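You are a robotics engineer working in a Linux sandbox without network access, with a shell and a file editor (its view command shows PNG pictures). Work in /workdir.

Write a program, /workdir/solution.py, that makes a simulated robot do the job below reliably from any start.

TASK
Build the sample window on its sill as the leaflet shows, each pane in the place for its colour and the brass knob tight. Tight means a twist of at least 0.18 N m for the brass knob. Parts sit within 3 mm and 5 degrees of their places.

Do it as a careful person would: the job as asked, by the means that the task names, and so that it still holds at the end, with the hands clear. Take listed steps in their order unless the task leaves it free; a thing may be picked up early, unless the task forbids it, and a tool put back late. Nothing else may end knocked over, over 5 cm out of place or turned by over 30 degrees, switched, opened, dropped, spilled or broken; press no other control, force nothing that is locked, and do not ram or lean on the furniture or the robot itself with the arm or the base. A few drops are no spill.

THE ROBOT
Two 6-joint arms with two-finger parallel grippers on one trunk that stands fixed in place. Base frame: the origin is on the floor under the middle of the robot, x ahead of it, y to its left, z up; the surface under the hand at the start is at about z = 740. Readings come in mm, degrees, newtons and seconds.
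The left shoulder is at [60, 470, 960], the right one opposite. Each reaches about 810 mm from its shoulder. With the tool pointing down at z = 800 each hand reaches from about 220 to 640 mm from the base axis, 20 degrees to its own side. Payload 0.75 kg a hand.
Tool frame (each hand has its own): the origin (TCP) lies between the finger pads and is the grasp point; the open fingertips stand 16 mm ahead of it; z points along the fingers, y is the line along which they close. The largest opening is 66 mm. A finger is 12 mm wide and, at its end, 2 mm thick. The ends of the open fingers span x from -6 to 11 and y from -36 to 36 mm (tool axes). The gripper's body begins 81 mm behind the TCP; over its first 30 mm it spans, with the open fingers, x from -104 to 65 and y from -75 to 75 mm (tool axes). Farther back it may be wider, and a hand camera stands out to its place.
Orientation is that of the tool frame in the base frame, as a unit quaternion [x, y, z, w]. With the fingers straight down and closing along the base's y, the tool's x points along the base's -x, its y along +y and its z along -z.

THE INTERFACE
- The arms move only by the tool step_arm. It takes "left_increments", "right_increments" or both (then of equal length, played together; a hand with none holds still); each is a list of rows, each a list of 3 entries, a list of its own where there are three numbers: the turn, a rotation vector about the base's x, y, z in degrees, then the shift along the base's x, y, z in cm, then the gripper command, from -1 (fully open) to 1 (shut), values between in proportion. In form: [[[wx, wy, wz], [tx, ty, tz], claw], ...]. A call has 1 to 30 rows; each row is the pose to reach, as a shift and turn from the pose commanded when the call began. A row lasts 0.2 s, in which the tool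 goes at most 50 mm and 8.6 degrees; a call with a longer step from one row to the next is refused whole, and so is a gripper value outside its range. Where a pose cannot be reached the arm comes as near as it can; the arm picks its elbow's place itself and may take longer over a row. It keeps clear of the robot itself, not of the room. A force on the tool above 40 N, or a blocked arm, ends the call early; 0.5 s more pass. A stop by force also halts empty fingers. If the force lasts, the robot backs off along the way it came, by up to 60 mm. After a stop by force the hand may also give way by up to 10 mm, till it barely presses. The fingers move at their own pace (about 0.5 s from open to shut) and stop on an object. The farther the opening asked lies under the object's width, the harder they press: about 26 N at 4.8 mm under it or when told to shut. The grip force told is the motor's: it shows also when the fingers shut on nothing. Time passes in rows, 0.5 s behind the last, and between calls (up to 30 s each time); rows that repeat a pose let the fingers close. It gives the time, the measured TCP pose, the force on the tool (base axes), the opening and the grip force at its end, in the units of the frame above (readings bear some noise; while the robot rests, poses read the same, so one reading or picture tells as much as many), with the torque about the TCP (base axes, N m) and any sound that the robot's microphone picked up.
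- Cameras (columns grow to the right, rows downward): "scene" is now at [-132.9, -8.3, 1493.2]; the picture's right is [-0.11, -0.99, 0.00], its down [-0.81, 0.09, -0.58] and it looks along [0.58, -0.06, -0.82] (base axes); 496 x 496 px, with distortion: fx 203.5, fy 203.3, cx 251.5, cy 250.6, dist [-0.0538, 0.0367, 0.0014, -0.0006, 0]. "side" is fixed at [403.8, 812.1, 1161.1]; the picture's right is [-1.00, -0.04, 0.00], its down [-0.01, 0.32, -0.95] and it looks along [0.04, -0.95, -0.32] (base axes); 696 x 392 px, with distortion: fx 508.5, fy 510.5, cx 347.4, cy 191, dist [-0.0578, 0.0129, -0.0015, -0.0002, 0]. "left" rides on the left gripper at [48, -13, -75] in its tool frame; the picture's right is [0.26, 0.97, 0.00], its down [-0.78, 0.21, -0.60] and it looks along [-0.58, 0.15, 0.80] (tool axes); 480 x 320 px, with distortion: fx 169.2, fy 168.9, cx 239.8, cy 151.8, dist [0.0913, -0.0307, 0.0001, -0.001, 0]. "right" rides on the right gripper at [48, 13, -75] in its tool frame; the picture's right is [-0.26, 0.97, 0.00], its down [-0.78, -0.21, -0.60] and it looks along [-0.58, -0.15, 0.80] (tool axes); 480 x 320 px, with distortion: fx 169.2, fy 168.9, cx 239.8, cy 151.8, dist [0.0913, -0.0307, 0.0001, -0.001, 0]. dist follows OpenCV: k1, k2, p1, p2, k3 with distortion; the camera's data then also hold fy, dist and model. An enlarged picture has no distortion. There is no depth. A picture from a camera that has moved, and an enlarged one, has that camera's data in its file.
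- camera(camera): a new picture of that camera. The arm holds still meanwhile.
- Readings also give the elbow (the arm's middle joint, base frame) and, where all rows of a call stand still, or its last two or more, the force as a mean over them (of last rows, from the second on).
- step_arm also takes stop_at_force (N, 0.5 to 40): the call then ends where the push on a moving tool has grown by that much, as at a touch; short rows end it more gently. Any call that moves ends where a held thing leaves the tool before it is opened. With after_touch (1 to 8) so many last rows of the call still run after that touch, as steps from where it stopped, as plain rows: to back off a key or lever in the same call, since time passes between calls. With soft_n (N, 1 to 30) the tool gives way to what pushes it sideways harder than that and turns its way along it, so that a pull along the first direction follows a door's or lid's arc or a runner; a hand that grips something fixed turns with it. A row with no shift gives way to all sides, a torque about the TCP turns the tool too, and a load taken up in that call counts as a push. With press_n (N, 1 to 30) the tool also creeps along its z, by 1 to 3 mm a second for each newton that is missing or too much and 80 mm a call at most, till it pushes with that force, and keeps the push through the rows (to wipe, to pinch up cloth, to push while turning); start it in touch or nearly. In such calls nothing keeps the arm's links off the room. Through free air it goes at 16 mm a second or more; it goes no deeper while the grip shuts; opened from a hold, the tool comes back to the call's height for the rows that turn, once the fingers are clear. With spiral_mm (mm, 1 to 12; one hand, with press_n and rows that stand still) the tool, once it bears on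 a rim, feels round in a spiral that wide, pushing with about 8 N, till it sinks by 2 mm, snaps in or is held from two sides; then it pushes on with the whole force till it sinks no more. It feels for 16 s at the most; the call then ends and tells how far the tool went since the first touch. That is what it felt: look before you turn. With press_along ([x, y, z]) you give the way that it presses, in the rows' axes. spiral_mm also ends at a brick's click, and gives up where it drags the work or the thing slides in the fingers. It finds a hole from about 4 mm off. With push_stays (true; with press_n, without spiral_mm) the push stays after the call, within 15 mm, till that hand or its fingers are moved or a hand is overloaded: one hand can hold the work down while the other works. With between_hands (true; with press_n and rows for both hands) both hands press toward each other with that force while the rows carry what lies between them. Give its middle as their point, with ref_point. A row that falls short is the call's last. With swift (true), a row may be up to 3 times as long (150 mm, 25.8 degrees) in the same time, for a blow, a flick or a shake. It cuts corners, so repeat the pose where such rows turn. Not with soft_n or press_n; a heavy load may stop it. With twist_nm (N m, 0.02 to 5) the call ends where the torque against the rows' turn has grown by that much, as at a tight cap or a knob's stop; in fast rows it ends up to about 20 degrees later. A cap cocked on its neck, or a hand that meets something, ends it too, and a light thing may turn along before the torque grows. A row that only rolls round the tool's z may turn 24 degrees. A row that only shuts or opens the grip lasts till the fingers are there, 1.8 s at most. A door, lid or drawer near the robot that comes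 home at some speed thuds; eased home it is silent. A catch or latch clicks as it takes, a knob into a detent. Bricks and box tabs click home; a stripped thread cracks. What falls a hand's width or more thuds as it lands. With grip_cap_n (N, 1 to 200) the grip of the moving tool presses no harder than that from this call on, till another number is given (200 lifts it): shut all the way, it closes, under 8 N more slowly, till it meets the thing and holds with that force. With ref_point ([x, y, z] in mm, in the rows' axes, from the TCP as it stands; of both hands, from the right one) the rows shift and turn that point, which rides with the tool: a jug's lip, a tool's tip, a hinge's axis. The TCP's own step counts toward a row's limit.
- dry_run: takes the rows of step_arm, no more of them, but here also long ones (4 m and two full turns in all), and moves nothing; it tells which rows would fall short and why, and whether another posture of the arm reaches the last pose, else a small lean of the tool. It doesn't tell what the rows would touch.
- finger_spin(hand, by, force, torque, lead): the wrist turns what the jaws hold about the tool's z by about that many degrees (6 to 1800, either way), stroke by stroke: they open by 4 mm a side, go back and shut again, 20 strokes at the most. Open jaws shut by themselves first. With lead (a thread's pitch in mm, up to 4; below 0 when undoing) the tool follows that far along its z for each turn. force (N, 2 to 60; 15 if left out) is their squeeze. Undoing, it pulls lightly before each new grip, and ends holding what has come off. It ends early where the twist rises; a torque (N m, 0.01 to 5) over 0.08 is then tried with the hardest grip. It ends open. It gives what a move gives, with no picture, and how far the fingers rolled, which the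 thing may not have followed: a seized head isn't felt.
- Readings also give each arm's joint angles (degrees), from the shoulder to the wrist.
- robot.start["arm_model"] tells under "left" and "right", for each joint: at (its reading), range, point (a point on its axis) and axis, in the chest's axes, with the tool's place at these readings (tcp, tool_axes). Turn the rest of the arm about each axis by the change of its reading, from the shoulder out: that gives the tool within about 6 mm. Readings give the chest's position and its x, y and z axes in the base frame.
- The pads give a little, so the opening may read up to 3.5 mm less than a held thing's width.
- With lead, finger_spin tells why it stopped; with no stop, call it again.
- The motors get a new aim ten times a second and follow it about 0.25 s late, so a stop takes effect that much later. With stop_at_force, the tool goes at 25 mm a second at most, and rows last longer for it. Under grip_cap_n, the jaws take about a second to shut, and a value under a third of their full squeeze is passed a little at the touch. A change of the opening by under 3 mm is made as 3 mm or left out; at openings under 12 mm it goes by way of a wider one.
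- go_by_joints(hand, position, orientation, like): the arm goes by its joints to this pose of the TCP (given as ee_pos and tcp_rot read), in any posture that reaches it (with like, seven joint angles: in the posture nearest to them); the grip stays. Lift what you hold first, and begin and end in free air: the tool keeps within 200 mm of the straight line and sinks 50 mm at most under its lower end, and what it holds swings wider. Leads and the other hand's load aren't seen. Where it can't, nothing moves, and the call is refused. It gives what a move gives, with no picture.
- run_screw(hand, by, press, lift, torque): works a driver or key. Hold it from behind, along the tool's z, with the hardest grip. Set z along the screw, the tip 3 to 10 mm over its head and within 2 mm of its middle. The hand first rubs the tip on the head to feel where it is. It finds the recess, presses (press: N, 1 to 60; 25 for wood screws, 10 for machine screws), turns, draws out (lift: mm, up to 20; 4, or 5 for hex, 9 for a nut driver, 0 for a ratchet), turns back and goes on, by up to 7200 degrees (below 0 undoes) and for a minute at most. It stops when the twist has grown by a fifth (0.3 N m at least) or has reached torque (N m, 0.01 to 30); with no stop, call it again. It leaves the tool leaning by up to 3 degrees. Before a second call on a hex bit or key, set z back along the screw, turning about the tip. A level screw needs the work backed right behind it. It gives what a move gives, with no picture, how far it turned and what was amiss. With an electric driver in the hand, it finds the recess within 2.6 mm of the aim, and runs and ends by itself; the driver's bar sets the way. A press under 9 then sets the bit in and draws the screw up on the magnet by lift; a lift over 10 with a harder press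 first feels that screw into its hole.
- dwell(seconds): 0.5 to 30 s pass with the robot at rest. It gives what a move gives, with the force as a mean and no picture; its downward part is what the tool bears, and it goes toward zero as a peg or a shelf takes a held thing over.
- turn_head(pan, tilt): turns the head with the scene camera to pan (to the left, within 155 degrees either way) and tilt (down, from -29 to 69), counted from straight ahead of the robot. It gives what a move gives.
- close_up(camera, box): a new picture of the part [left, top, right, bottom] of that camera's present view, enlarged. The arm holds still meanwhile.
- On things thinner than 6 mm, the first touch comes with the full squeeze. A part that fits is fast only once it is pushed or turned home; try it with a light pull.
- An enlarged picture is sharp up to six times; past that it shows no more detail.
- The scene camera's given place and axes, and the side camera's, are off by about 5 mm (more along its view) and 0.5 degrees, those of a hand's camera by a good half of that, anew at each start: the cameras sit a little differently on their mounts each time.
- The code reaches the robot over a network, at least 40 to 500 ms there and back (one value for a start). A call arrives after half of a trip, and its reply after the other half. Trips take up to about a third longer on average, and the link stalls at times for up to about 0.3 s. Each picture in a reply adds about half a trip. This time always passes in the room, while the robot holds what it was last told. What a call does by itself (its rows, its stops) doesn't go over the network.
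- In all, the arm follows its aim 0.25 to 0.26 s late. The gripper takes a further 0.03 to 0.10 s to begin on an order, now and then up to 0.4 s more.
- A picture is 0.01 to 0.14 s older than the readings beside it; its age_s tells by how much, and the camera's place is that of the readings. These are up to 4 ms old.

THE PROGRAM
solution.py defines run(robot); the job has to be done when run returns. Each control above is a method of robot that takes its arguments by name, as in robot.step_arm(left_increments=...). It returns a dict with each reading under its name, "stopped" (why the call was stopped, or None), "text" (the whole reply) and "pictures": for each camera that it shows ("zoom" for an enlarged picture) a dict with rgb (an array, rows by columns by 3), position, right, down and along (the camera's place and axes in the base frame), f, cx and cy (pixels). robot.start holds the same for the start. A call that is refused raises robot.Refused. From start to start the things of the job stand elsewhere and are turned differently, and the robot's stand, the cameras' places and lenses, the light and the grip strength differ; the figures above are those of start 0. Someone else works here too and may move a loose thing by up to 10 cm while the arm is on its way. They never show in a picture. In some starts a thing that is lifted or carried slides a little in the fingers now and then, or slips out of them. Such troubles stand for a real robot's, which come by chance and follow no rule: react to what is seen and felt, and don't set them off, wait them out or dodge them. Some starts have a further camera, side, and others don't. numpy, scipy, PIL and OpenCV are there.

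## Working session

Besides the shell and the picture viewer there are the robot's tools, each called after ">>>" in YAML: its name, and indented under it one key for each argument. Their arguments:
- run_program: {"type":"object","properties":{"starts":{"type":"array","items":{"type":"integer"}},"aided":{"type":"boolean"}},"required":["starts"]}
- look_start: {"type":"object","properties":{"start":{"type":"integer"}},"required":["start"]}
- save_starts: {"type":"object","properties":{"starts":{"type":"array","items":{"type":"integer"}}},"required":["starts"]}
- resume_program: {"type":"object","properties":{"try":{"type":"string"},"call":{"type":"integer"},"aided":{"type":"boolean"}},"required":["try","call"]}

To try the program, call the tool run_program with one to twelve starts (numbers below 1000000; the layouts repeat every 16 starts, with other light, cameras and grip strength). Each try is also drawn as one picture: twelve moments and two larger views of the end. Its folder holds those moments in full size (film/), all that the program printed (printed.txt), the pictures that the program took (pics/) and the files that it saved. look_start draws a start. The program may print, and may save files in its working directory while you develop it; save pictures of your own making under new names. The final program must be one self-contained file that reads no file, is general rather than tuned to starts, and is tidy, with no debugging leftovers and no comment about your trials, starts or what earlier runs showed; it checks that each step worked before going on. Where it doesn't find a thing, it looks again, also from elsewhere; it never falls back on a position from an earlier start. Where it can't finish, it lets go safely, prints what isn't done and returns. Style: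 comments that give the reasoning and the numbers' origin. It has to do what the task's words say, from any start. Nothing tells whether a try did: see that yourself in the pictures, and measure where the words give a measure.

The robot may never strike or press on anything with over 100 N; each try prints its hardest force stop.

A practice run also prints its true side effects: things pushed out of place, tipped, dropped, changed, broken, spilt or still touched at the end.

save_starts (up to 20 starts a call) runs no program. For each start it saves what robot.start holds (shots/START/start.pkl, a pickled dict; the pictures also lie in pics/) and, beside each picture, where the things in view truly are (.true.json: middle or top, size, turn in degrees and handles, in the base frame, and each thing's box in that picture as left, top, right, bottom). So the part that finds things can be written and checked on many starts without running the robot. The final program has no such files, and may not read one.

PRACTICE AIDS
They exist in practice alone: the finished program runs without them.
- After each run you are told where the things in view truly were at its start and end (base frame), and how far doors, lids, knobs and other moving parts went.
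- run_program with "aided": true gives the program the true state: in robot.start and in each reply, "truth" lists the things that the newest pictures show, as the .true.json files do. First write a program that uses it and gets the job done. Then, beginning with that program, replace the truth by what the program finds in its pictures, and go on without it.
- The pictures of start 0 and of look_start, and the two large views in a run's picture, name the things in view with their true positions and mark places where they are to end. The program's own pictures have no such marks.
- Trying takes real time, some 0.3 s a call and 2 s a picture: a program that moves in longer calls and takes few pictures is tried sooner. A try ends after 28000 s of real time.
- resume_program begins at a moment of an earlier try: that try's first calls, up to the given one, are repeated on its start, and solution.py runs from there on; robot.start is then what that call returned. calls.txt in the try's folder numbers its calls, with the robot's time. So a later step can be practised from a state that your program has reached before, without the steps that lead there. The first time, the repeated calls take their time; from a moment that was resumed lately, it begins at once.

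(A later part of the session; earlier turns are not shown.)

```bash
cd /workdir; sed -n 251,490p src/g_plan.py
```

```text
        return []

    def askew(self, name, pose, room):
        """Grips that come at a bar or rail off square, rolled or skewed, for where no other reaches."""
        if PARTS[name] in ('bar', 'rail'):
            skews = [('x', -12), ('x', 12)] + [('z', angle) for angle in (-15, 15, -30, 30, -45, 45)]
            for (axis, angle), (hand, grip) in itertools.product(skews, self.grips(name)):
                point, angle = frame(apply(grip.pose, (0, 0, PAD))), angle * DEG
                spin = point @ turn(axis, angle) @ inv(point)
                if not awkward(pose @ grip.pose) and part_boxes(name).at(raised(pose @ spin, 6)).clearance(room, 2) >= 2:
                    yield hand, Grip(spin @ grip.pose, grip.width / np.cos(angle) + 16 * np.tan(abs(angle)), grip)  # pads: 16 mm

    def places(self, name, seats, among):
        """(cost, hand, grip, seat, fall) of the ways to seat a part, the best first."""
        room = self.room(name)
        costs = ((self.place_cost(name, hand, g, seat, room), hand, g, seat) for hand, g in among for seat in seats)
        return sorted(((c[0], hand, g, seat, c[1]) for c, hand, g, seat in costs if c), key=lambda c: c[0])

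    def handover(self, name, starts, places, limit=np.inf):
        """The cheapest route under limit on which the part changes hands in the air, or None."""
        poses, room, eases = MEETINGS @ frame(-middle_of(name)), self.room(name), {}

        def ease(hand, grip):
            """Per meeting: degrees of room in the joints, less some for a tilted or levering load."""
            if (hand, grip) not in eases:
                tools = poses @ grip.pose
                least = np.minimum(*(joint_room(inverse(hand, backed(tools, d))) for d in (0, BACK))) / DEG
                lever = norm((tools @ (0, 0, PAD, 1) - MEETINGS[:, :, 3])[:, :2], 1)
                eases[hand, grip] = np.where(least > 12, np.minimum(least, 35) - lever / 4 + 5 * (poses[:, 2, 2] - 1), -np.inf)
            return eases[hand, grip]

        pairs = ((a[0] + b[0] + 2, *a[1:], *b[1:3]) for a in starts for b in places if a[1] != b[1])
        for cost, giver, first, taker, taken in sorted((p for p in pairs if p[0] < limit), key=lambda p: p[0]):
            given = first.like
            if norm((given.pose - taken.pose) @ (0, 0, PAD, 1)) < 35 or norm((given.pose - taken.pose) @ (0, 0, -100, 1)) < 130:
                continue
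            both = np.minimum(ease(giver, given), ease(taker, taken))
            giving, taking = self.hand(giver, given.width + 2 * LET_GO), self.hand(taker, taken.width + 2 * LEEWAY)
            if both.max() < 5 or any(giving.at(backed(given.pose, out)).clearance(taking.at(backed(taken.pose, back)), 12) < 12
                                     for out, back in ((0, 0), (0, BACK / 2), (BACK / 2, 0), (0, BACK), (BACK, 0))):
                continue
            for k in np.argsort(-both)[:min(8, (both >= 5).sum())]:
                tools = [(hand, backed(poses[k] @ g.pose, d)) for hand, g in ((giver, given), (taker, taken)) for d in (0, BACK)]
                arms = [self.arm(hand, inverse(hand, tool), self.BODY[hand]) for hand, tool in tools[::2]]
                if (arms[0].clearance(arms[1], 20) >= 20 and part_boxes(name).at(poses[k]).clearance(room, 20) >= 20
                        and all(self.clear(hand, tool, FULL_OPENING, room, 20, 20) for hand, tool in tools)):
                    return cost, giver, first, ('pass', poses[k], taken)
        return None

    def relay(self, name, starts, places):
        """A first hand-over to any grip from which a second one leads to the seat, or None."""
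        holder = starts[0][1]
        middles = [(norm(apply(g.pose, (0, 0, PAD)) - middle_of(name)) / 35, hand, g) for hand, g in self.grips(name)
                   if hand != holder and g.like is g]
        for middle in sorted(middles, key=lambda m: m[0]):
            if (first := self.handover(name, starts[:1], [middle])) and self.handover(name, [middle], places):
                return first
        return None

    def spots(self, name, room, side=np.eye(4)):
        """Poses on the table, the handiest first, in which a part has 20 mm of room all round."""
        boxes, corners, table = part_boxes(name).at(side), apply(side, corners_of(name)), self.world.table
        wide = Boxes(boxes.middle, boxes.axes, boxes.half + (20, 20, 0) @ np.abs(boxes.axes))
        for spot, way in itertools.product(self.world.free_spots, ROUND[::2]):
            pose = frame((*spot, TABLE - corners[:, 2].min())) @ way
            over = np.abs(apply(pose, corners) - table.middle)[:, :2] - table.half[:2]
            if over.max() < 10 and wide.at(raised(pose, 3)).clearance(room, 2) >= 2:
                yield pose @ side

    def stopover(self, name, starts, places, room, limit=np.inf, side=np.eye(4)):
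        """The cheapest route under limit on which the part is laid on a free spot and taken anew."""
        best, table = None, Boxes.of([(np.eye(4), TABLE_TOP)]).at(inv(frame((500, 0, TABLE)) @ lying(name, side)))
        places = [p for p in places if self.hand(p[1], p[2].width + 2 * LEEWAY).at(p[2].pose).clearance(table, 2) >= 1.5]
        for tried, pose in enumerate(self.spots(name, room, side)):
            if not starts or not places or starts[0][0] + places[0][0] + 3 >= limit or best and tried > 150:
                break
            puts = ((cost + more, hand, g) for cost, hand, g in starts[:15]
                    if (more := self.pick_cost(name, hand, g.like, pose, room)) is not None)
            gets = (cost + more for cost, hand, g, _, _ in places[:20] for spun in ROUND[::2 if name == 'knob' else 24]
                    if (more := self.pick_cost(name, hand, g, pose @ spun, room)) is not None)
            put = next(puts, None)
            cost = put[0] + next(gets, np.inf) + 3 if put else np.inf
            if cost < limit:
                limit, best = cost, (cost, *put[1:], ('rest', pose))
        return best

    def rest(self, hand):
        """A pose on a free spot in which the hand can lay down what it holds, or None."""
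        name, room = self.world.held(hand), self.room()
        grip = self.starts(name, room)[0][2]
        sides = [np.eye(4)] if PARTS[name] in STANDING else turns('x', 90, -90) + turns('y', 90, -90)
        return next((pose for side in sides for pose in self.spots(name, room, side)
                     if self.pick_cost(name, hand, grip, pose, room) is not None), None)

    def starts(self, name, room):
        """The ways to take a part, or the grip in which it is held already."""
        holder = self.world.carrier[name]
        if holder not in SIDES:
            return self.picks(name, self.world.pose(name), room)
        return [(0, holder, Grip(inv(self.world.relative[name]), self.world.opening[holder] + 1))]

    def route(self, name, seats):
        """How a part gets to its seat: cost, first hand and grip, and what that hand then does.

        A hand-over costs as much as a slide of 30 mm, a stop on the table half as much again.
        """
        room = self.room(name)
        starts = self.starts(name, room)
        places = self.places(name, seats, [(hand, g) for hand, g in self.grips(name) if g.like is g]) if starts else []
        direct = self.places(name, seats, [starts[0][1:]]) if self.world.carrier[name] in SIDES else places
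        first = {(hand, g.like): (cost, g) for cost, hand, g in starts[::-1]}
        best = min(((first[hand, g][0] + cost, hand, first[hand, g][1], ('seat', seat, fall))
                    for cost, hand, g, seat, fall in direct if (hand, g) in first), key=lambda r: r[0], default=(np.inf,))
        best = self.handover(name, starts, places, best[0]) or best
        if PARTS[name] in ('bar', 'rail', 'knob'):
            best = self.stopover(name, starts, places, room, best[0]) or best
        if name == 'knob' and len(best) == 1:  # from upside down it is righted by way of its side
            return next(filter(None, (self.stopover(name, starts, places, room, side=s) for s in turns('y', 90, -90))), None)
        return best if len(best) > 1 else self.relay(name, starts, places) if places else None

    def fetch(self, name, seats, lane=Boxes.of([])):
        """A route to a free spot for a part that the built window would hide or cut off, else None.

        lane: room that has to be cleared, and kept free, for a block.
        """
        room, sill, here = self.room(name), self.world.pose('sill'), self.world.pose(name)
        later = room + WINDOW.at(sill) + lane
        along, behind, _ = apply(inv(sill), here[:3, 3])
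        lying = self.world.carrier[name] not in SIDES
        amiss = behind > 0 and abs(along) < 200 or part_boxes(name).at(here).clearance(lane) < 10
        if lying and not amiss and self.picks(name, here, later):
            return None
        places = self.places(name, seats, [(hand, g) for hand, g in self.grips(name) if g.like is g])
        starts = self.starts(name, room)
        return self.stopover(name, starts, places, later) or not lying and self.stopover(name, starts, places, room)

    def pull(self, block, *without):
        """How to draw a block nearer if a part in it is out of reach: handle, hand, grip, shift and lane.

        The handle is its nearest part; pulled by that, the block follows like a trailer.
        """
        world, here = self.world, self.world.pose(block)
        load = sorted(world.load_of(block), key=lambda n: world.relative[n][1, 3])
        bare, rest = self.room(*PARTS), self.room(block, *load, *without)

        def easy(shift, most):
            picks = (self.picks(name, frame(shift) @ world.pose(name), bare) for name in load[::-1])
            return all(p and p[0][0] < most for p in picks)

        if len(load) < 2 or easy(np.zeros(3), 2.5):
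            return None
        boxes = sum((part_boxes(n).at(world.relative[n]) for n in load), part_boxes(block))
        handles = self.picks(load[0], world.pose(load[0]), self.room(load[0], *without))
        for most, length, angle in itertools.product((1.2, 2.3), range(20, 130, 10), (0, -15, 15, -30, 30)):
            shift = (here @ turn('z', angle * DEG))[:3, 1] * -length
            lane = boxes.at(frame(shift / 2) @ here) + boxes.at(frame(shift) @ here)
            if lane.at(frame((0, 0, 14))).clearance(rest, 8) >= 8 and easy(shift, most):
                for _, hand, grip in handles:
                    if self.pick_cost(load[0], hand, grip, frame(shift) @ world.pose(load[0]), rest) is not None:
                        return load[0], hand, grip, shift, lane
        return None

    def push(self, block, shift):
        """Hand and tool pose at which both open fingertips touch the side that faces away from shift."""
        here, half, room = self.world.pose(block), SHAPES[block][0].half, self.room(block)
        inward = max((here[:3, k] * sign for k in (0, 1) for sign in (1, -1)), key=lambda way: way @ shift)
        tip = (here[:3, 3] - inward * (np.abs(inward @ here[:3, :3]) @ half + 3)) * (1, 1, 0) + (0, 0, TABLE + 11)
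        options = []
        for hand, tilt, roll in itertools.product(SIDES, (5, 15, 25, 35, 45, 55), (0, np.pi)):
            tool = backed(pointing(tip, np.arctan2(inward[1], inward[0]), tilt * DEG) @ turn('z', roll), TIP)
            ends = [frame(-NEAR * unit(shift)) @ tool, frame(shift) @ tool]
            ways = [backed(end, d) for end in ends for d in (0, BACK)]
            strain = self.strain(hand, ways)
            if strain is not None and all(self.clear(hand, p, FULL_OPENING, room, 10) for p in ways):
                options.append((strain + tilt / 100, hand, tool))
        return min(options, key=lambda o: o[0])[1:] if options else None

    def strokes(self, knob):
        """The best way to turn the knob on its stud: hand, grip, first and last heading; or None.

        The stud is mostly out of reach from straight above, so the leaning tool swings round it.
        It comes and goes at the middle of its swing, where the arm is stretched least.
        """
        room, found = self.room('knob'), []
        for hand, grip in itertools.product(SIDES, TURNING_GRIPS):
            run, last = [], None
            for heading in np.radians(np.arange(360, -365, -5)):
                tool = frame(knob) @ turn('z', heading) @ grip.pose
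                q = inverse(hand, tool)
                fine = joint_room(q) > 8 * DEG and q[2] > 36 * DEG and self.clear(hand, tool, grip.width + 2 * LEEWAY, room, 6, 3)
                if not fine or run and np.abs(q - last).max() > 20 * DEG:
                    if len(run) > 4:
                        middle = frame(knob) @ turn('z', np.mean(run)) @ grip.pose
                        strain = self.strain(hand, [backed(raised(middle, THREAD), BACK)])
                        if strain is not None:
                            worth = (run[0] - run[-1]) / (20 * DEG) - strain - self.grudge(hand, middle)
                            found.append((worth, hand, grip, run[0], run[-1]))
                    run = []
                if fine:
                    run, last = run + [heading], q
        return max(found, key=lambda s: s[0])[1:] if found else None

    def path(self, hand, target):
        """Joint readings through which the hand gets to a pose with its load, or None."""
        world, other = self.world, OTHER[hand]
        start, goal, tip = world.joints[hand], world.readings_for(hand, target), self.loaded(hand)
        if joint_room(goal) < 0:
            return None
        room = self.room() + self.DECK.at(frame((8, 0, 8))) + self.arm(other, world.joints[other], self.loaded(other))
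        ends = [(world.pose(hand)[:3, 3], self.arm(hand, start, tip).clearance(room)),
                (target[:3, 3], self.arm(hand, goal, tip).clearance(room))]

        def free(a, b):
            # Soft joints stray up to 15 mm on the way; near an end, its own room must do.
            for q in np.linspace(a, b, int(np.abs(b - a).max() / (1.5 * DEG)) + 3)[1:]:
                place = forward(hand, q)[:3, 3]
                needed = min(18, *(clear - 1 + max(0, norm(place - end) - 20) / 6 for end, clear in ends))
                if self.arm(hand, q, tip).clearance(room, needed) < needed:
                    return False
            return True

        def aside(q, scale):
            pose = forward(hand, q)
            shift = scale * (world.rng.normal(size=3) * 50 + (-20, 20 * SIDES[hand], 70))
            return inverse(hand, frame(shift) @ backed(pose, scale * world.rng.uniform(0, 60)))

        if free(start, goal):
            return [goal]
        for scale in np.linspace(.3, 2.5, 120):
            a, b = aside(start, scale), aside(goal, scale)
            if min(joint_room(a), joint_room(b)) > 3 * DEG and free(start, a) and free(goal, b) and free(a, b):
                return [b, goal] if free(start, b) else [a, goal] if free(a, goal) else [a, b, goal]
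        return None
```

```bash
cd /workdir; sed -n 1,300p src/h_job.py
```

```text
# ---------------------------------------------------------------- the job

LOOSE = ('rail', *BARS, 'knob')
TIGHT = .18     # N m, from the task
SLIPPING = .11  # over a knob that runs freely, pads that slip on it read 0.16 N m or more, give or take 0.05
# Hand poses from which its camera sees what the deck or the window hides from the head; between
# them they turn each joint far enough to measure its zero.
LOOKOUTS = {hand: [pointing((x, y * side, 1010), heading * DEG * side, tilt * DEG) @ turn('z', roll * DEG * side)
                   for x, y, heading, tilt, roll in ((450, 330, -50, 10, 0), (270, 250, -90, 0, 0), (330, 330, 15, 0, 0),
                                                     (500, 150, -60, 15, 90), (500, 50, 15, 60, -150))]
            for hand, side in SIDES.items()}
SLID = spread((8, 8, .2), (.2, .2, 6))  # how far a thing on the table may be off after a touch


class Job:
    """Takes the leaflet's steps, looking before and after each."""

    def __init__(self, robot):
        self.robot, self.rig = robot, Rig(robot)
        self.world = self.rig.world
        self.planner, self.finder = Planner(self.world), Finder(self.world)
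        self.seats, self.origins = {}, {}  # of the parts put in, and of the blocks that were drawn near
        self.hunches = {}                  # per part: (carrier, pose on it) where it may be if it gets lost
        self.tight = False

    # ------------------------------------------------------------ getting about and looking

    def go(self, hand, pose):
        corners = self.planner.path(hand, pose)
        if corners is None:
            raise Setback(f'the {hand} arm has no free way')
        self.rig.travel(hand, corners)

    def park(self, hand):
        if norm(gap(self.world.pose(hand), PARKED[hand])[:3]) > 40:
            self.go(hand, PARKED[hand])

    def withdraw(self, hand):
        """Draws an empty hand back, or a held part up out of its guides, as far as the reach allows."""
        world, pose, name = self.world, self.world.pose(hand), self.world.held(hand)
        ways = [backed(pose, distance) for distance in range(BACK, 0, -5)]
        if name:
            boxes, room = part_boxes(name).at(world.pose(name)), self.planner.room()
            free = next((h for h in range(0, 200, 5) if boxes.at(frame((0, 0, h))).clearance(room) > 2), 0)
            ways = [raised(pose, height) for height in range(max(BACK, free + 10), 0, -5)]
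        way = next((way for way in ways if joint_room(world.readings_for(hand, way)) > 0), None)
        if way is not None:
            self.rig.slide(hand, way, 4 if name else 6)

    def tiles(self):
        """Three close-ups of the head that together show the table."""
        return self.rig.shots(*[('scene', [(x, y + dy, z) for x, z in ((200, TABLE), (740, TABLE), (680, 950))
                                           for dy in (-220, 220)]) for y in (380, 0, -380)])

    def wake(self):
        """Lifts both arms, parks them out of the head's view, and finds the table and all on it."""
        rig, world = self.rig, self.world
        for hand in SIDES:
            low = 1090 - world.pose(hand)[2, 3]
            rig.play(hand, [rig.aim[hand] - np.eye(6)[1] * np.clip(low / 400, 0, 20 * DEG)])
        for hand in SIDES:
            rig.jump(hand, PARKED[hand])
        rig.read(self.robot.turn_head(pan=0, tilt=48))
        world.scene_camera = camera_pose(self.robot.camera(camera='scene')['pictures']['scene'])
        pictures = self.tiles() + [rig.shoot('scene')]
        self.finder.table(pictures)
        self.finder.find(sorted(OBSTACLES), pictures)
        self.finder.find(('sill', *LOADS, *LOOSE), pictures[:3])
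        for hand in SIDES:
            looks = [rig.shots((hand,)), *self.lookouts(hand)]
            self.finder.lock_on(hand, looks)
            for pictures in looks:
                self.finder.find(self.missing(), pictures)
        if self.missing():
            raise Setback(f'the {self.missing()[0]} is not to be found')

    def missing(self):
        return [name for name in PARTS if name not in self.world.carrier and name not in OBSTACLES]

    def lookouts(self, hand):
        """Takes a hand from lookout to lookout, and gives the pictures of each."""
        self.park(OTHER[hand])
        for pose in LOOKOUTS[hand]:
            if self.planner.path(hand, pose):
                self.go(hand, pose)
                yield self.rig.shots((hand,), (hand, (450, 0, TABLE), 150))

    def survey(self):
        """Checks the places of all that stands on the table, and looks for missing parts, also with the hands."""
        near = self.rig.shots(*[(hand,) for hand in SIDES])
        for hand in SIDES:
            self.park(hand)
        pictures = self.tiles()
        for name in self.world.load_of(None):
            if name not in OBSTACLES:
                self.finder.stayed(name, pictures)
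        for name in self.missing():
            self.retrace(name, near)
        self.finder.recover(self.missing(), pictures + near)
        for hand in SIDES:
            looks = self.lookouts(hand)
            while self.missing() and not self.world.held(hand) and (more := next(looks, None)):
                self.world.absorb(more)
                self.finder.recover(self.missing(), pictures + more)

    def retrace(self, name, pictures):
        """Looks whether a lost part is in the slot that it came from, or in the seat that it was going to."""
        world, hunches = self.world, self.hunches.pop(name, [])
        views = [('scene', apply(world.pose(carrier) @ pose, corners_of(name)), 20) for carrier, pose in hunches]
        pictures = pictures + self.rig.shots(*views)
        count, share, _ = self.finder.reconsider(name, pictures, [(*hunch, spread((7, .7, 4), (1, 7, 1))) for hunch in hunches])
        if count > 20 and share > .45:
            world.absorb(pictures)
        elif hunches:
            world.forget(name)

    def absorb(self, pictures, *suspects):
        """Fits the estimate to pictures, and gives the least share of edges matched among the suspects.

        Each is (name, slack[, axes of the slack]); if it matches poorly, it is tried as shifted by that.
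        """
        world = self.world
        before = world.snapshot()
        seen = world.absorb(pictures)
        for name, *slack in suspects:
            count, share, _ = seen[name]
            if count and share < .7:
                after = world.snapshot()
                world.restore(before)
                world.loosen(name, *slack)
                loose, again = world.snapshot(), world.absorb(pictures)
                points, better, _ = again[name]
                if better > share + .12 and points > count / 2:
                    print('   SHIFTED', name, '%.2f %.2f' % (share, better), gap(after['relative'][name], world.relative[name]) / spread(1, 1))
                    before, seen = loose, again
                else:
                    world.restore(after)
        return min(seen[name].share for name, *_ in suspects)

    def watch(self, hand, name, points=None):
        """Pictures of a part by the head and a hand; close on some points if they are given."""
        whole = apply(self.world.pose(name), corners_of(name))
        return self.rig.shots(('scene', whole, 30), (hand,), (hand, whole if points is None else points, 20))

    def follow(self, hand, pictures, slip, *others):
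        """Refits the pose of a held part, which may have slid and turned between the pads.

        After a lift or a carry (slip of 1 or more) it is also tried well lower.
        """
        world, name = self.world, self.world.held(hand)
        held, slack = world.relative[name], spread((5, .3, 5), (.5, 7, .5))
        pads = inv(held) @ frame((0, 0, PAD))
        world.loosen(name, spread(slip, slip), pads)
        if slip >= 1:
            down = -world.pose(hand)[2, :3] * (1, 0, 1)
            poses = [frame(depth * down) @ held for depth in (5, 15, 25, 35)]
            self.finder.reconsider(name, pictures, [(hand, pose, slack, inv(pose) @ frame((0, 0, PAD))) for pose in poses])
        return self.absorb(pictures, (name, slack, inv(world.relative[name]) @ frame((0, 0, PAD))), *others)

    # ------------------------------------------------------------ taking, passing and laying down

    def clasp(self, hand, name, grip):
        """Comes to a part, makes sure that it is still there, and shuts the fingers on it."""
        rig, world = self.rig, self.world
        self.put_away(hand)
        rig.grip(hand, grip.width + 2 * LEEWAY, 3)
        self.planner.tried.append((hand, world.pose(name) @ grip.pose))
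        self.go(hand, backed(world.pose(name) @ grip.pose, BACK))
        # (distance, tolerance) after each look; it lines up before it comes nearer.
        for stages in ((BACK, 3), (22, 3)), ((0, 1.5),):
            pictures = self.watch(hand, name, apply(world.pose(name) @ grip.pose, [(0, y, PAD) for y in pm(grip.width)]))
            carrier = world.carrier[name]
            if carrier in SIDES:
                there = self.follow(carrier, pictures, .2) > SEEN
            elif carrier:
                there = self.absorb(pictures, (carrier, SLID), (name, spread((4, 1, .3), 1))) > SEEN
            else:
                there = self.finder.stayed(name, pictures)
            if not there:
                if carrier not in (None, *SIDES) and len(self.planner.tried) > 2:
                    self.hunches[name] = [(carrier, world.relative[name])]
                    world.forget(name)
                raise Setback(f'the {name} is not where it was')
            for back, tolerance in stages:
                rig.reach(hand, backed(world.pose(name) @ grip.pose, back), [(0, 0, PAD)], tolerance)
        rig.grip(hand, 0, 6)
        print('   width', world.opening[hand], rig.reply[hand + '_gripper_force'], 'off', gap(world.pose(name) @ grip.pose, world.pose(hand)) / spread(1, 1))

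    def take(self, hand, name, grip):
        """Clasps a part. The pads centre and square it; along them it keeps the place that it had."""
        world, giver = self.world, self.world.carrier[name]
        self.clasp(hand, name, grip)
        if abs(world.opening[hand] - grip.like.width + 1) > 3:
            raise Setback(f'the {name} is not between the fingers')
        if giver not in SIDES:
            self.hunches[name] = [(giver, world.relative[name])] if giver else []
        off = gap(grip.pose, inv(world.pose(name)) @ world.pose(hand)) * (1, 0, 1, 0, 1, 0)
        tool = grip.like.pose @ nudge(off)
        slack = spread((1.2, .3, 1.2), (.3, 1.8, .3)) if grip.width == grip.like.width else spread((4, .6, 2.5), 3)
        world.put(name, hand, inv(tool), slack, tool @ frame((0, 0, PAD)))
        if giver in SIDES:
            self.release(giver)
            self.park(giver)
        else:
            self.withdraw(hand)
        self.follow(hand, self.watch(hand, name), 1)
        if giver not in SIDES and norm(gap(tool, inv(world.relative[name]))[:3]) > 6:
            self.withdraw(hand)  # it has slid, and may still be in its slot

    def release(self, hand):
        self.rig.grip(hand, self.world.opening[hand] + 2 * LET_GO + 1, 4)
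        self.withdraw(hand)

    def hand_over(self, giver, name, pose, grip):
        self.go(giver, pose @ inv(self.world.relative[name]))
        self.follow(giver, self.watch(giver, name), 1)
        self.take(OTHER[giver], name, grip)

    def lay_down(self, hand, name, pose):
        rig, world = self.rig, self.world
        self.go(hand, raised(pose, BACK) @ inv(world.relative[name]))
        for height, tolerance, slip in ((12, 4, 1), (2, 2, .5)):
            self.follow(hand, self.watch(hand, name), slip)
            rig.reach(hand, raised(pose, height) @ inv(world.relative[name]), [world.relative[name][:3, 3]], tolerance, 4)
        rig.slide(hand, raised(pose, -1.5) @ inv(world.relative[name]), 1.5, False)
        off = gap(pose, world.pose(name))
        print('   laid', off / spread(1, 1))
        self.finder.stand(name, pose @ nudge(off * (1, 1, 0, 0, 0, 1)))
        self.release(hand)
        self.absorb(self.watch(hand, name), (name, SLID))

    def put_away(self, hand):
        """Lays what a hand holds on a free spot."""
        name = self.world.held(hand)
        if name is None:
            return
        pose = self.planner.rest(hand)
        if pose is None:
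            raise Setback(f'there is no spot to lay the {name} on')
        self.park(OTHER[hand])
        self.lay_down(hand, name, pose)

    def draw_near(self, block):
        """Pulls a block nearer if a part in it is out of reach. False if there was nothing to do."""
        world, plan = self.world, self.planner.pull(block)
        if not plan and (blocked := self.planner.pull(block, *LOOSE)):
            for name in LOOSE:
                if world.carrier.get(name, 'lost') is None:
                    self.fetch(name, blocked[-1])
            plan = self.planner.pull(block)
        if plan:
            name, hand, grip, shift, _ = plan
            print('pull', block, shift)
            self.origins.setdefault(block, world.pose(block))
            self.park(OTHER[hand])
            self.clasp(hand, name, grip)
            self.shove(hand, block, shift)
            self.release(hand)
            self.absorb(self.watch(hand, block), (block, SLID))
            print('   pulled', gap(self.origins[block], world.pose(block)) / spread(1, 1))
        return bool(plan)

    def shove(self, hand, block, shift):
        """Slides a block over the table; the soft arm lags, so a second stroke makes up for that."""
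        world = self.world
        start = world.pose(hand)
        self.rig.slide(hand, frame(shift) @ start, 2.5, False)
        lag = (shift - (world.pose(hand) - start)[:3, 3]) * (1, 1, 0)
        self.rig.slide(hand, frame(shift + lag * min(1, 10 / norm(lag))) @ start, 2.5, False, frame(shift) @ start)
        world.relative[block] = frame((world.pose(hand) - start)[:3, 3] * (1, 1, 0)) @ world.relative[block]
        world.loosen(block, spread((4, 4, 0), (0, 0, 4)))

    def push_back(self, block):
        """Returns a block to within 25 mm of where it stood."""
        rig, world = self.rig, self.world
        for _ in range(3):
            shift = (self.origins[block] - world.pose(block))[:3, 3] * (1, 1, 0)
            plan = self.planner.push(block, shift) if norm(shift) > 25 else None
            print('push', shift, plan is not None)
            if plan is None:
                return
            hand, tool = plan[0], inv(world.pose(block)) @ plan[1]
            self.park(OTHER[hand])
            rig.grip(hand, FULL_OPENING, 3)
            ahead = frame(-NEAR * unit(shift))
            self.go(hand, backed(ahead @ world.pose(block) @ tool, BACK))
            self.absorb(self.watch(hand, block), (block, SLID))
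            rig.reach(hand, ahead @ world.pose(block) @ tool, [(0, 0, TIP)], 3)
            rig.slide(hand, world.pose(block) @ tool, 2.5, False)
            self.shove(hand, block, shift)
            rig.slide(hand, backed(frame(-5 * unit(shift)) @ world.pose(hand), BACK), 4)
            self.absorb(self.watch(hand, block), (block, SLID))

    # ------------------------------------------------------------ building

    def seat(self, hand, name, seat):
        """Lines a held part up over its guides, sinks it as far as the hand can follow, and lets go."""
        rig, world = self.rig, self.world
```

```bash
cd /workdir; sed -n 301,600p src/h_job.py; cat src/z_run.py
```

```text
        def tool(height):
            return raised(world.pose('sill') @ seat.relative, height) @ inv(world.relative[name])

        def off():
            """The leading points against the mouths of their guides, in the sill's axes."""
            return (apply(inv(world.pose('sill')) @ world.pose(name), seat.leading)
                    - apply(raised(seat.relative, seat.entry), seat.leading))

        def look(slip=.2):
            mouths = apply(raised(world.pose('sill') @ seat.relative, seat.entry), seat.leading)
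            share = self.follow(hand, rig.shots(('scene', apply(world.pose('sill'), corners_of('sill'))), ('scene', mouths, 50),
                                                (hand,), (hand, mouths, 25)), slip, ('sill', SLID / 2))
            print('      seen %.2f' % share, off().ravel(), 'tilt', gap(world.pose('sill') @ seat.relative, world.pose(name))[3:] / DEG,
                  'hand', gap(inv(held), inv(world.relative[name])) / spread(1, 1), rig.reply[hand + '_contact_force'])
            if share < SEEN:
                raise Setback(f'the {name} or the sill is not where it should be')

        def sink(height, step):
            """Lowers the part in its guides; where it catches, lifts it a little and lines it up anew."""
            for _ in range(6):
                rig.slide(hand, tool(height), step, False)
                look(.5)
                reached = off()[:, 2].max() + seat.entry
                if reached < height + 4.5:  # the soft arm alone stops up to 3.5 mm short
                    return
                print('   CAUGHT', reached)
                for _ in range(2):
                    rig.slide(hand, tool(reached + 4), 3, False)
                    look(.5)
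            raise Setback(f'the {name} sticks in its guides')

        held = world.relative[name]
        self.go(hand, seat.hover @ inv(held))
        look(1.5)
        if norm(gap(held, world.relative[name])[3:]) > 20 * DEG:
            raise Setback(f'the {name} lies otherwise in the fingers')
        self.seats[name] = seat
        self.hunches.setdefault(name, []).append(('sill', seat.relative))
        fall = self.planner.fall(hand, name, seat)
        self.planner.tried.append((hand, tool(0)))
        rig.slide(hand, tool(seat.entry + NEAR))
        print('   q', world.joints[hand] / DEG, 'fall', fall)
        trim, swoops = np.zeros(6), 0
        for attempt in range(6):
            for k in range(10):
                height = 6 if swoops < 2 else 1.5
                swoops += 1
                trim += rig.swoop(hand, tool(seat.entry + height), trim, apply(world.relative[name], seat.leading)) / min(swoops, 6)
                print('     swoop', off().ravel())
                if height > 2:
                    look()
                elif (np.abs(off()[:, :2]) < seat.play * (1 + k / 8)).all() and off()[:, 2].max() < 2.8:
                    break
            rig.dip(hand, off()[:, 2].mean() + seat.bite + 1)
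            look(.5)
            if off()[:, 2].max() > -seat.bite:
                rig.dip(hand, 3)
                look(.5)
            if off()[:, 2].max() < -seat.bite:
                break
            print('   MISSED')
            rig.slide(hand, tool(seat.entry + 12), 4)
            look(1)
        else:
            raise Setback(f'the {name} does not go in')
        for height in seat.stops:
            if height > fall + 4:
                sink(height, 1.5)
        sink(fall - 1, 3)
        print('   let go at', off()[:, 2] + seat.entry)
        world.put(name, 'sill', seat.relative, spread((.7, .7, 2), .7))
        self.release(hand)
        self.absorb(self.watch(hand, name), (name, spread((1, 1, 5 + fall / 2), (1, 5, 1))))
        print('   left', gap(seat.relative, world.relative[name]) / spread(1, 1))
        if not self.home(name):
            raise Setback(f'the {name} has not gone home')

    def home(self, name):
        """Whether a part is in its seat within the task's 3 mm and 5 degrees."""
        if name not in self.seats or self.world.carrier.get(name) != 'sill':
            return False
        off = gap(self.seats[name].relative, self.world.relative[name])
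        return norm(off[:3]) < 3 and norm(off[3:5 if name == 'knob' else 6]) < 5 * DEG  # the knob is round

    def fit(self, names, x, z):
        """Takes the handiest of these like parts to its place in the window."""
        world = self.world
        if any(self.home(n) and self.seats[n].relative[0, 3] == x for n in names):
            return
        names = [n for n in names if not self.home(n) and n in world.carrier]
        if not names:
            raise Setback('the part is not to be found')
        if world.carrier[names[0]] in LOADS:
            self.draw_near(world.carrier[names[0]])  # while there is still a part to pull it by
        for _ in range(8):
            names = [n for n in names if world.carrier[n] in SIDES] or names
            routes = {n: r for n in names if (r := self.planner.route(n, seats_for(world.pose('sill'), n, x, z)))}
            if not routes:
                if not any(self.loosen_up(n) for n in names):
                    raise Setback(f'the {names[0]} is out of reach')
                continue
            name = min(routes, key=lambda n: routes[n][0])
            _, hand, grip, (act, *how) = routes[name]
            print(name, desc(hand, grip, world.pose(name)), act, 'cost %.1f' % routes[name][0])
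            self.park(OTHER[hand])
            if world.carrier[name] != hand:
                self.take(hand, name, grip)
            if act == 'seat':
                return self.seat(hand, name, how[0])
            (self.hand_over if act == 'pass' else self.lay_down)(hand, name, *how)
        raise Setback(f'the {names[0]} finds no grip that serves')

    def loosen_up(self, name):
        """Does something that may bring a part within reach. False if nothing is left to try."""
        carrier = self.world.carrier[name]
        if carrier in LOADS and self.draw_near(carrier):
            return True
        self.planner.dare += 2
        return self.planner.dare <= 4

    def fetch(self, name, *lane):
        """Brings a loose part to the front if the built window would cut it off, or if it lies in a block's lane."""
        world = self.world
        if name not in world.carrier:
            raise Setback(f'the {name} is not to be found')
        while not self.planner.starts(name, self.planner.room(name)) and self.loosen_up(name):
            pass
        seats = [s for names, x, z in STEPS if name in names for s in seats_for(world.pose('sill'), name, x, z)]
        route = self.planner.fetch(name, seats, *lane)
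        if route:
            _, hand, grip, (_, pose) = route
            print('fetch', name, desc(hand, grip, world.pose(name)), pose[:2, 3])
            self.park(OTHER[hand])
            if world.carrier[name] != hand:
                self.take(hand, name, grip)
            self.lay_down(hand, name, pose)

    def tighten(self):
        """Screws the knob down in strokes, till the pads slip on it with more than the task's twist.

        The joints' friction shows in the twist, by an amount that depends on the posture; so each
        leg of a stroke is held against the same leg of earlier strokes. The knob has facets, so the
        twist swings while the pads slip, and the knob keeps the peak: over 0.014 N m per newton of
        grip. Two legs pass a whole facet. Then the stroke ends, before the pads roll off the knob.
        """
        rig, world = self.rig, self.world

        def stud(height):
            return apply(world.pose('mullion'), (0, 0, RAIL_TOP + height))

        def height():
            return world.pose('knob')[2, 3] - stud(0)[2]

        def tool(heading, sink=0):
            return frame(stud(max(height(), 0) - sink)) @ turn('z', heading) @ grip.pose

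        def arc(start, end, rows, sink=0):
            return [world.readings_for(hand, tool(h, sink)) for h in np.linspace(start, end, rows + 1)[1:]]

        def slipped(twists, usual):
            return len(twists) > 1 and np.mean(np.subtract(twists, usual[:len(twists)])[-2:]) > SLIPPING

        def stroke(sink=0, usual=None):
            """Turns to the end or till the pads slip, and swings back open. Gives each leg's twist."""
            aims, twists = rig.leads(hand, arc(first, last, 8 * legs, sink))[0], []
            for leg in range(legs):
                if not rig.play(hand, aims[8 * leg:8 * leg + 8]):
                    raise Setback('the hand was stopped at the knob')
                twists.append(rig.twist(hand, stud(0)))
                if usual and slipped(twists, usual):
                    break
            rig.grip(hand, grip.width + 12, 3)
            rig.glide(hand, arc(first - len(twists) * span, first, 4 * len(twists)))
            return twists

        plan = self.planner.strokes(stud(0))
        if plan is None:
            raise Setback('the knob is out of reach on its stud')
        hand, grip, first, last = plan
        legs = max(2, round((first - last) / (24 * DEG)))
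        span, middle = (first - last) / legs, (first + last) / 2
        print('strokes', desc(hand, grip, np.eye(4)), (first - last) / DEG)
        self.planner.tried.append((hand, tool(middle)))
        self.park(OTHER[hand])
        rig.grip(hand, grip.width + 2 * LEEWAY, 3)
        self.go(hand, backed(tool(middle), BACK))
        if self.absorb(self.watch(hand, 'knob'), ('sill', SLID / 2), ('knob', spread(2, 1))) < SEEN:
            raise Setback('the knob is not on its stud')
        for back in BACK, 22, 0:
            rig.reach(hand, backed(tool(middle), back), [(0, 0, PAD)], 3)
        rig.glide(hand, arc(middle, first, 4 * legs))
        idle = np.array([stroke() for _ in range(3)])
        free, turns, slips = idle.T.tolist(), 0, []
        print('   idle', idle.mean(0))
        # One slip could be noise; four with the knob seen down on the rail are not.
        while turns < 2 * THREAD and (len(slips) < 4 or max(slips) < TIGHT):
            self.absorb(rig.shots(('scene', stud(0), 160), (hand, stud(height() + 12), 30)), ('sill', SLID / 4))
            rig.reach(hand, tool(first), [(0, 0, PAD)], 1.2)
            rig.grip(hand, 0, 4)
            if abs(world.opening[hand] - grip.width + 1) > 3:
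                raise Setback('the knob is not between the fingers')
            force = rig.reply[hand + '_gripper_force']
            usual = [np.median(readings) for readings in free]
            twists = stroke(1.5 if turns < 1 else .3, usual)  # the thread catches under a light push
            turned = (len(twists) - slipped(twists, usual)) * span / (2 * np.pi)
            turns += turned
            if height() > 2:
                for readings, twist in zip(free, twists):
                    readings.append(twist)
            elif slipped(twists, usual):
                slips.append(max(twists - idle.mean(0)[:len(twists)]))
            print('   stroke turns %.2f height %.1f grip %.0f' % (turns, height(), force), twists - idle.mean(0)[:len(twists)], len(slips))
            world.relative['knob'] = raised(world.relative['knob'], -np.clip(turned, 0, max(height(), 0)))
            world.loosen('knob', spread((.2, .2, .4), .2))
            world.loosen('mullion', spread(.05, .1))
        rig.glide(hand, arc(first, middle, 4 * legs))
        self.withdraw(hand)
        world.absorb(self.watch(hand, 'knob'))
        print('   knob height', height(), 'twist', np.array(slips))
        if len(slips) < 4 or max(slips) < TIGHT or height() > 1.5:
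            raise Setback('the knob is not surely tight')
        self.seats['knob'].relative = raised(self.seats['knob'].relative, -THREAD)
        self.tight = True

    # ------------------------------------------------------------ the whole

    def back_off(self):
        """After a setback: frees empty fingers, and draws both hands away from what they were at."""
        for hand in sorted(SIDES, key=lambda hand: bool(self.world.held(hand))):
            if not self.world.held(hand) and self.rig.claw[hand] == 1:
                self.rig.grip(hand, self.world.opening[hand] + 2 * LEEWAY)
            if norm(gap(self.world.pose(hand), PARKED[hand])[:3]) > 40:
                self.withdraw(hand)

    def attempt(self, step, *arguments):
        """Takes a step; after each setback, looks at all again and takes it anew."""
        for tries in range(8):
            try:
                if tries:
                    self.back_off()
                    self.survey()
                step(*arguments)
                self.planner.dare, self.planner.tried = 0, []
                return
            except (Setback, self.robot.Refused) as setback:
                print('SETBACK', setback)
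                reason = setback
        raise Setback(reason)

    def steps(self):
        """(needed, step, its arguments); the job goes on after a step that only makes it easier."""
        yield True, self.wake
        for name in LOOSE:
            yield False, self.fetch, name
        for block in LOADS:
            yield False, self.draw_near, block
        for step in STEPS:
            yield True, self.fit, *step
        yield True, self.tighten

    def clear_up(self):
        """Lays down what is still held, puts the blocks back and takes the hands away."""
        steps = [(self.put_away, hand) for hand in SIDES] + [(self.push_back, block) for block in self.origins]
        for step in [(self.back_off,)] * (not self.tight) + steps + [(self.park, hand) for hand in SIDES]:
            with contextlib.suppress(Setback):
                self.attempt(*step)

    def undone(self):
        """Takes a last look at the window, and lists what is not as it should be."""
        world, names = self.world, sorted({name for names, _, _ in STEPS for name in names})
        amiss = set()
        if 'sill' in world.carrier:
            for name in world.load_of('sill'):
                world.loosen(name, spread(.7, .7))
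            views = [('scene', apply(world.pose('sill'), [(x, 0, 0), (x, 0, RAIL_TOP + 25)]), 20) for x in (-85, 0, 85)]
            amiss = {name for name, match in world.absorb(self.rig.shots(*views)).items() if match.share < SEEN}
        faults = [f'the {name} is not in its place' for name in names if not self.home(name) or name in amiss]
        return faults + ['the knob is not tight'] * (not self.tight)


def run(robot):
    job = Job(robot)
    for needed, *step in job.steps():
        try:
            job.attempt(*step)
        except Setback as setback:
            if needed:
                print(f'Stopped, because {setback}.')
                break
    job.clear_up()
    faults = job.undone()
    print(f'Not done: {"; ".join(faults)}.' if faults else 'The window is built and the knob is tight.')
```

```bash
cd /workdir; for d in runs/02[5-9]* runs/03*; do echo "$d $(grep -c SETBACK $d/printed.txt) $(grep -E 'window is built|Not done|Stopped|Error' $d/printed.txt | tail -1 | cut -c1-150)"; done; cat dev/t_a.py dev/drops1.py dev/t_drop.py
```

```text
runs/025_start32 6 
runs/025_start33 5 
runs/025_start34 5 
runs/025_start35 11 
runs/026_start34 0 
runs/027_start36 6 
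runs/027_start37 2 
runs/027_start38 1 
runs/027_start39 9 
runs/027_start40 6 
runs/027_start41 3 
runs/027_start42 5 
runs/027_start43 3 
runs/028_start42 0 
runs/029_start44 1 
runs/029_start45 0 
runs/029_start46 0 
runs/029_start47 0 
runs/029_start48 1 
runs/029_start49 0 
runs/029_start50 1 
runs/029_start51 1 
runs/029_start56 4 
runs/029_start57 0 
runs/029_start58 2 
runs/029_start59 3 
runs/030_start60 8 
runs/030_start61 1 
runs/030_start62 1 
runs/030_start63 0 
runs/031_start64 2 
runs/031_start65 8 
runs/031_start72 7 
runs/031_start76 0 
runs/032_start62 0 
runs/033_start62 0 
runs/034_start66 10 
runs/034_start67 10 
runs/034_start68 12 
runs/034_start69 9 

import traceback
def run(robot):
    tap = Tap(robot); TAP[0] = tap
    try:
        if STATE: job = load_state(tap, STATE)
        else:
            job = Job(tap); job.at = 0
        if 'prepare' in globals(): prepare(job)
        for k, (needed, *step) in enumerate(job.steps()):
            if k < job.at: continue
            if k >= UPTO: break
            job.at = k; save_state(job, tap, '%02d' % k)
            try: job.attempt(*step)
            except Setback as e:
                print('GAVE UP', e)
                if needed: break
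        save_state(job, tap, 'end')
        if UPTO > 18: job.clear_up(); print('UNDONE', job.undone())
    except Exception: traceback.print_exc(file=__import__('sys').stdout)
    dump(tap); print('\n' * 3000)
DROPS = {2: {'mullion': 38, 'bar': 38, 'knob': 38}, 3: {'stile': 38, 'rail': 38, 'bar': 200}, 4: {'bronze': 38, 'green': 38, 'rail': 200, 'knob': 200}, 5: {'stile': 200, 'frosted': 38, 'blue': 38}}
def prepare(job):
    plan = dict(DROPS.get(which_layout(job.robot.start['truth']), {})); tap = job.robot; real = tap.step_arm; gone = collections.Counter(); print('DROPS', plan)
    def step_arm(**a):
        for hand in SIDES:
            rows, name = a.get(hand + '_increments'), job.world.held(hand)
            key = name and next((k for k in plan if k in name), None)
            if rows and key and rows[0][2] == 1:
                pts = np.array([[0, 0, 0]] + [r[1] for r in rows]) * 10; far = gone[name] + np.cumsum(norm(np.diff(pts, axis=0), 1)); gone[name] = far[-1]
                if far[-1] > plan[key]:
                    k = int(np.argmax(far > plan.pop(key))); claw = 1 - 2 * (job.world.opening[hand] + 5) / 66
                    rows = rows[:k] + [[*rows[min(k + j, len(rows) - 1)][:2], claw] for j in range(3)]
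                    real(**{hand + '_increments': rows[-30:]}); r = real(**{hand + '_increments': [[[0, 0, 0], [0, 0, 0], 1]] * 4})
                    print('INJECT drop', name, 'at', job.world.pose(name)[:3, 3], [(t['centre'], t['yaw'], t.get('tilt')) for t in r.get('truth', []) if name in TN.get(t['name'], [])])
                    return dict(r, stopped='injected')
        return real(**a)
    tap.step_arm = step_arm
TN={'window mullion':['mullion'],'window stile':list(STILES),'frosted pane':['frosted'],'bronze pane':['bronze'],'tinted pane':['blue'],'solar pane':['green'],'glazing bar':list(BARS),'head rail':['rail'],'brass knob':['knob']}
```

```bash
cd /workdir; cat dev/tr.py dev/devtools.py dev/looks.py dev/lib.py dev/v.sh dev/ed.py
```

```text
exec(open('/workdir/dev/lib.py').read())
TN={'window mullion':['mullion'],'window stile':list(STILES),'frosted pane':['frosted'],'bronze pane':['bronze'],'tinted pane':['blue'],'solar pane':['green'],'glazing bar':list(BARS),'head rail':['rail'],'brass knob':['knob'],'window sill':['sill'],'post block':['post block'],'pane block':['pane block']}
def world_of(look):
    w=World(); w.__dict__.update(copy.deepcopy(look['before'])); w.table=Solid(w.table,'table'); return w
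def centre(w,n):
    c=np.vstack([s.corners for s in SHAPES[PARTS[n]]]); return apply(w.pose(n),(c.min(0)+c.max(0))/2)
def truth_at(L,call):
    out={}
    for k,a,r in L['calls'][max(0,call-4):call]:
        got={}
        for t in r.get('truth',[]): got.setdefault(t['name'],[]).append(t)
        out.update(got)
    return out
def errors(L,i):
    w=world_of(L['looks'][i+1]); call=L['looks'][i]['call']; out={}
    for name,ts in truth_at(L,call).items():
        for t in ts:
            ns=[n for n in TN.get(name,[]) if n in w.carrier]
            if ns:
                n=min(ns,key=lambda n:norm(centre(w,n)-t['centre'])); out[n]=centre(w,n)-t['centre']
    return out
if __name__=='__main__':
    L=load_log(sys.argv[1])
    for i in range(int(sys.argv[2]),int(sys.argv[3])+1): print(i,L['looks'][i]['call'],' '.join('%s %s'%(n,np.round(e,1)) for n,e in errors(L,i).items() if len(sys.argv)<5 or any(a in n for a in sys.argv[4:])))
# ---- development only
import pickle, copy, time, os
np.set_printoptions(precision=2, suppress=True, linewidth=200)
class Tap:
    def __init__(s, robot):
        s._r = robot; s.start = robot.start; s.Refused = robot.Refused; s.calls = []; s.n = 0
    def __getattr__(s, k):
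        f = getattr(s._r, k)
        def call(**a):
            r = f(**a); s.n += 1
            s.calls.append((k, a, {x: v for x, v in r.items() if x != 'pictures'}))
            extra = [x for x in r.get('text', '').split('\n') if x and not x.startswith(('left_', 'right_', 'clock', 'chest', 'head pan', 'left joints allow', 'right joints allow', 'stops so far'))] if k not in ('close_up', 'camera') else []
            if extra or r.get('stopped'): print('   #%d' % s.n, k, r.get('stopped'), extra)
            return r
        return call
LOOKS = []
def overlay(world, p, scale=1):
    cam = world.camera(p['camera'], p['joints'])[0]; sc = world.scene(p)
    im = cv2.resize(p['rgb'], None, fx=scale, fy=scale, interpolation=cv2.INTER_CUBIC).copy()
    e = visible_edges(p, cam, sc, set(world.carrier) | set(SIDES))
    for u in e['pixel']: cv2.circle(im, tuple(np.round(((u + .5) * scale - .5) * 8).astype(int).tolist()), 6, (255, 0, 0), -1, cv2.LINE_AA, 3)
    return im
_absorb = World.absorb
TAP = [None]
def absorb(self, pictures, names=None):
    before = copy.deepcopy({k: v.corners if k == 'table' else v for k, v in self.__dict__.items()}); t = time.process_time()
    out = _absorb(self, pictures, names)
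    t = time.process_time() - t
    if TAP[0] is not None:
        n = len(LOOKS); LOOKS.append(0)
        with open('looks.pkl', 'ab') as f: pickle.dump(dict(before=before, pictures=[dict(p, rgb=cv2.imencode('.png', p['rgb'], [16, 1])[1]) if not p.get('_seen') else p['_seen'] for p in pictures], names=names, call=TAP[0].n, out={k: tuple(v) for k, v in out.items()}), f)
        for k, p in enumerate(pictures): p.setdefault('_seen', (n, k))
        print('  look %d (#%d) %.1fs' % (n, TAP[0].n, t), ' '.join(p['camera'][0] for p in pictures), ', '.join('%s %d %.2f' % (k, *v[:2]) for k, v in sorted(out.items())))
        ims = [overlay(self, p) for p in pictures[:4]]; H = max(i.shape[0] for i in ims)
        cv2.imwrite('look%03d.jpg' % n, np.hstack([np.pad(i, ((0, H - i.shape[0]), (0, 4), (0, 0))) for i in ims])[..., ::-1], [1, 88])
    return out
World.absorb = absorb
def dump(tap, extra=None):
    pickle.dump(dict(calls=tap.calls, start=tap.start, extra=extra), open('log.pkl', 'wb'))
def at(x, y, z, yaw): return frame((x, y, z)) @ turn('z', yaw * DEG)
def from_truth(world, things):
    kind = {'window mullion': ('mullion', 768), 'frosted pane': ('frosted', 781), 'bronze pane': ('bronze', 781), 'tinted pane': ('blue', 781), 'solar pane': ('green', 781), 'head rail': ('rail', 749), 'brass knob': ('knob', 740), 'post block': ('post block', 768), 'window sill': ('sill', 770), 'pane block': ('pane block', 760)}
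    stiles = ['near stile', 'far stile']; bars = ['first bar', 'second bar']
    for t in sorted(things, key=lambda t: t['centre'][0]):
        if t['name'] == 'window stile': n, z = stiles.pop(0), 768
        elif t['name'] == 'glazing bar': n, z = bars.pop(0), 748
        elif t['name'] in kind: n, z = kind[t['name']]
        else: continue
        world.put(n, None, at(*t['centre'][:2], z, t['yaw']), spread((3, 3, .5), (.2, .2, 2)))
def desc(hand,g,pose):
    T=pose@g.pose; c=apply(g.pose,(0,0,PAD))
    return '%s w%d at(%d,%d) tilt %d az %d cam%s'%(hand[0].upper(),g.width,round(c[0]),round(c[2]),round(np.degrees(np.arccos(np.clip(-T[2,2],-1,1)))),round(np.degrees(np.arctan2(T[1,2],T[0,2]))),'up' if T[2,0]>.05 else 'dn' if T[2,0]<-.05 else '')
def which_layout(truth):
    c={t['name']:t['centre'] for t in truth}
    return min(LAY,key=lambda k:sum(norm(np.array(c[n][:2])-LAY[k][i][:2]) for i,n in enumerate(('window sill','post block','pane block')) if n in c))
def save_state(job, tap, label):
    d = dict(table=job.world.table.corners, seated={k: vars(v) for k, v in job.seats.items()}, world={k: v for k, v in job.world.__dict__.items() if k != 'table'}, rig={k: v for k, v in job.rig.__dict__.items() if k not in ('robot', 'world', 'reply')},
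             job={k: v for k, v in job.__dict__.items() if k not in ('robot', 'rig', 'world', 'planner', 'finder', 'seats')}, call=tap.n)
    d['rig']['lenses'] = {c: dict(p, rgb=np.broadcast_to(np.uint8(0), p['rgb'].shape).shape) for c, p in d['rig']['lenses'].items()}
    dump(tap); pickle.dump(d, open('state_%s.pkl' % label.replace(' ', '_'), 'wb')); print('== %s (call %d, %.0f s)' % (label, tap.n, job.rig.reply['clock']))
def load_state(tap, blob):
    import base64, zlib
    d = pickle.loads(zlib.decompress(base64.b64decode(blob))); job = Job.__new__(Job); rig = Rig.__new__(Rig); w = World(); w.__dict__.update(d['world'])
    rig.__dict__.update(d['rig']); rig.lenses = {c: dict(p, rgb=np.zeros(p['rgb'], np.uint8)) for c, p in rig.lenses.items()}
    rig.robot, rig.world = tap, w; job.__dict__.update(d['job']); job.robot, job.rig, job.world, job.planner = tap, rig, w, Planner(w); job.finder = Finder(w); w.table = Solid(d['table'], 'table'); job.seats = {k: Seat.__new__(Seat) for k in d['seated']}; [vars(job.seats[k]).update(v) for k, v in d['seated'].items()]; tap.n = d['call']
    rig.read(tap.dwell(seconds=.5)); return job

def load_log(d):
    L = pickle.load(open(d + '/log.pkl', 'rb'))
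    if 'looks' not in L:
        L['looks'] = looks = []
        with open(d + '/looks.pkl', 'rb') as f:
            while f.peek(1):
                k = pickle.load(f); k['pictures'] = [looks[p[0]]['pictures'][p[1]] if isinstance(p, tuple) else dict(p, rgb=cv2.imdecode(p['rgb'], 1)) for p in k['pictures']]; looks.append(k)
    return L
import sys,cv2,numpy as np
d=sys.argv[1]; ims=[cv2.imread('%s/look%03d.jpg'%(d,int(i))) for i in sys.argv[2:]]
W=max(i.shape[1] for i in ims)
cv2.imwrite('/tmp/a.png',np.vstack([np.pad(i,((0,2),(0,W-i.shape[1]),(0,0))) for i in ims]))
import glob,sys
exec(''.join(open(f).read() for f in sorted(glob.glob('/workdir/src/[a-y]_*.py'))+['/workdir/dev/devtools.py']))
from PIL import Image
def grid(ims,cols,out):
    H=max(i.shape[0] for i in ims); W=max(i.shape[1] for i in ims)
    ims=[np.pad(i,((0,H-i.shape[0]),(0,W-i.shape[1]),(0,0))) for i in ims]; ims+=[ims[0]*0]*(-len(ims)%cols)
    Image.fromarray(np.vstack([np.hstack(ims[i:i+cols]) for i in range(0,len(ims),cols)])).save(out)
#!/bin/bash
# usage: v.sh DIR [from-step] [to-step] [all]
f=$1/printed.txt
awk -v a="${2:-0}" -v b="${3:-99}" '/^== /{s=($2=="end")?98:$2+0} (s>=a&&s<=b)' $f | grep -v '^$' | grep -v "None \['stops so far[^,]*, the hardest at [0-9]* N'\]" | if [ -z "$4" ]; then grep -v '^  look\|swoop\|seen\|search\|groove\|  q \[\|  width\|let go at'; else cat; fi | cut -c1-${W:-200}
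def edit(path, *pairs):
    path='/workdir/src/'+path if '/' not in path else path
    s=open(path).read()
    for a,b in pairs:
        if isinstance(a,tuple):
            i=s.index(a[0]); j=s.index(a[1],i) if a[1] else len(s); s=s[:i]+b+s[j:]
        else:
            assert s.count(a)==1,(path,a,s.count(a)); s=s.replace(a,b)
    open(path,'w').write(s)
```

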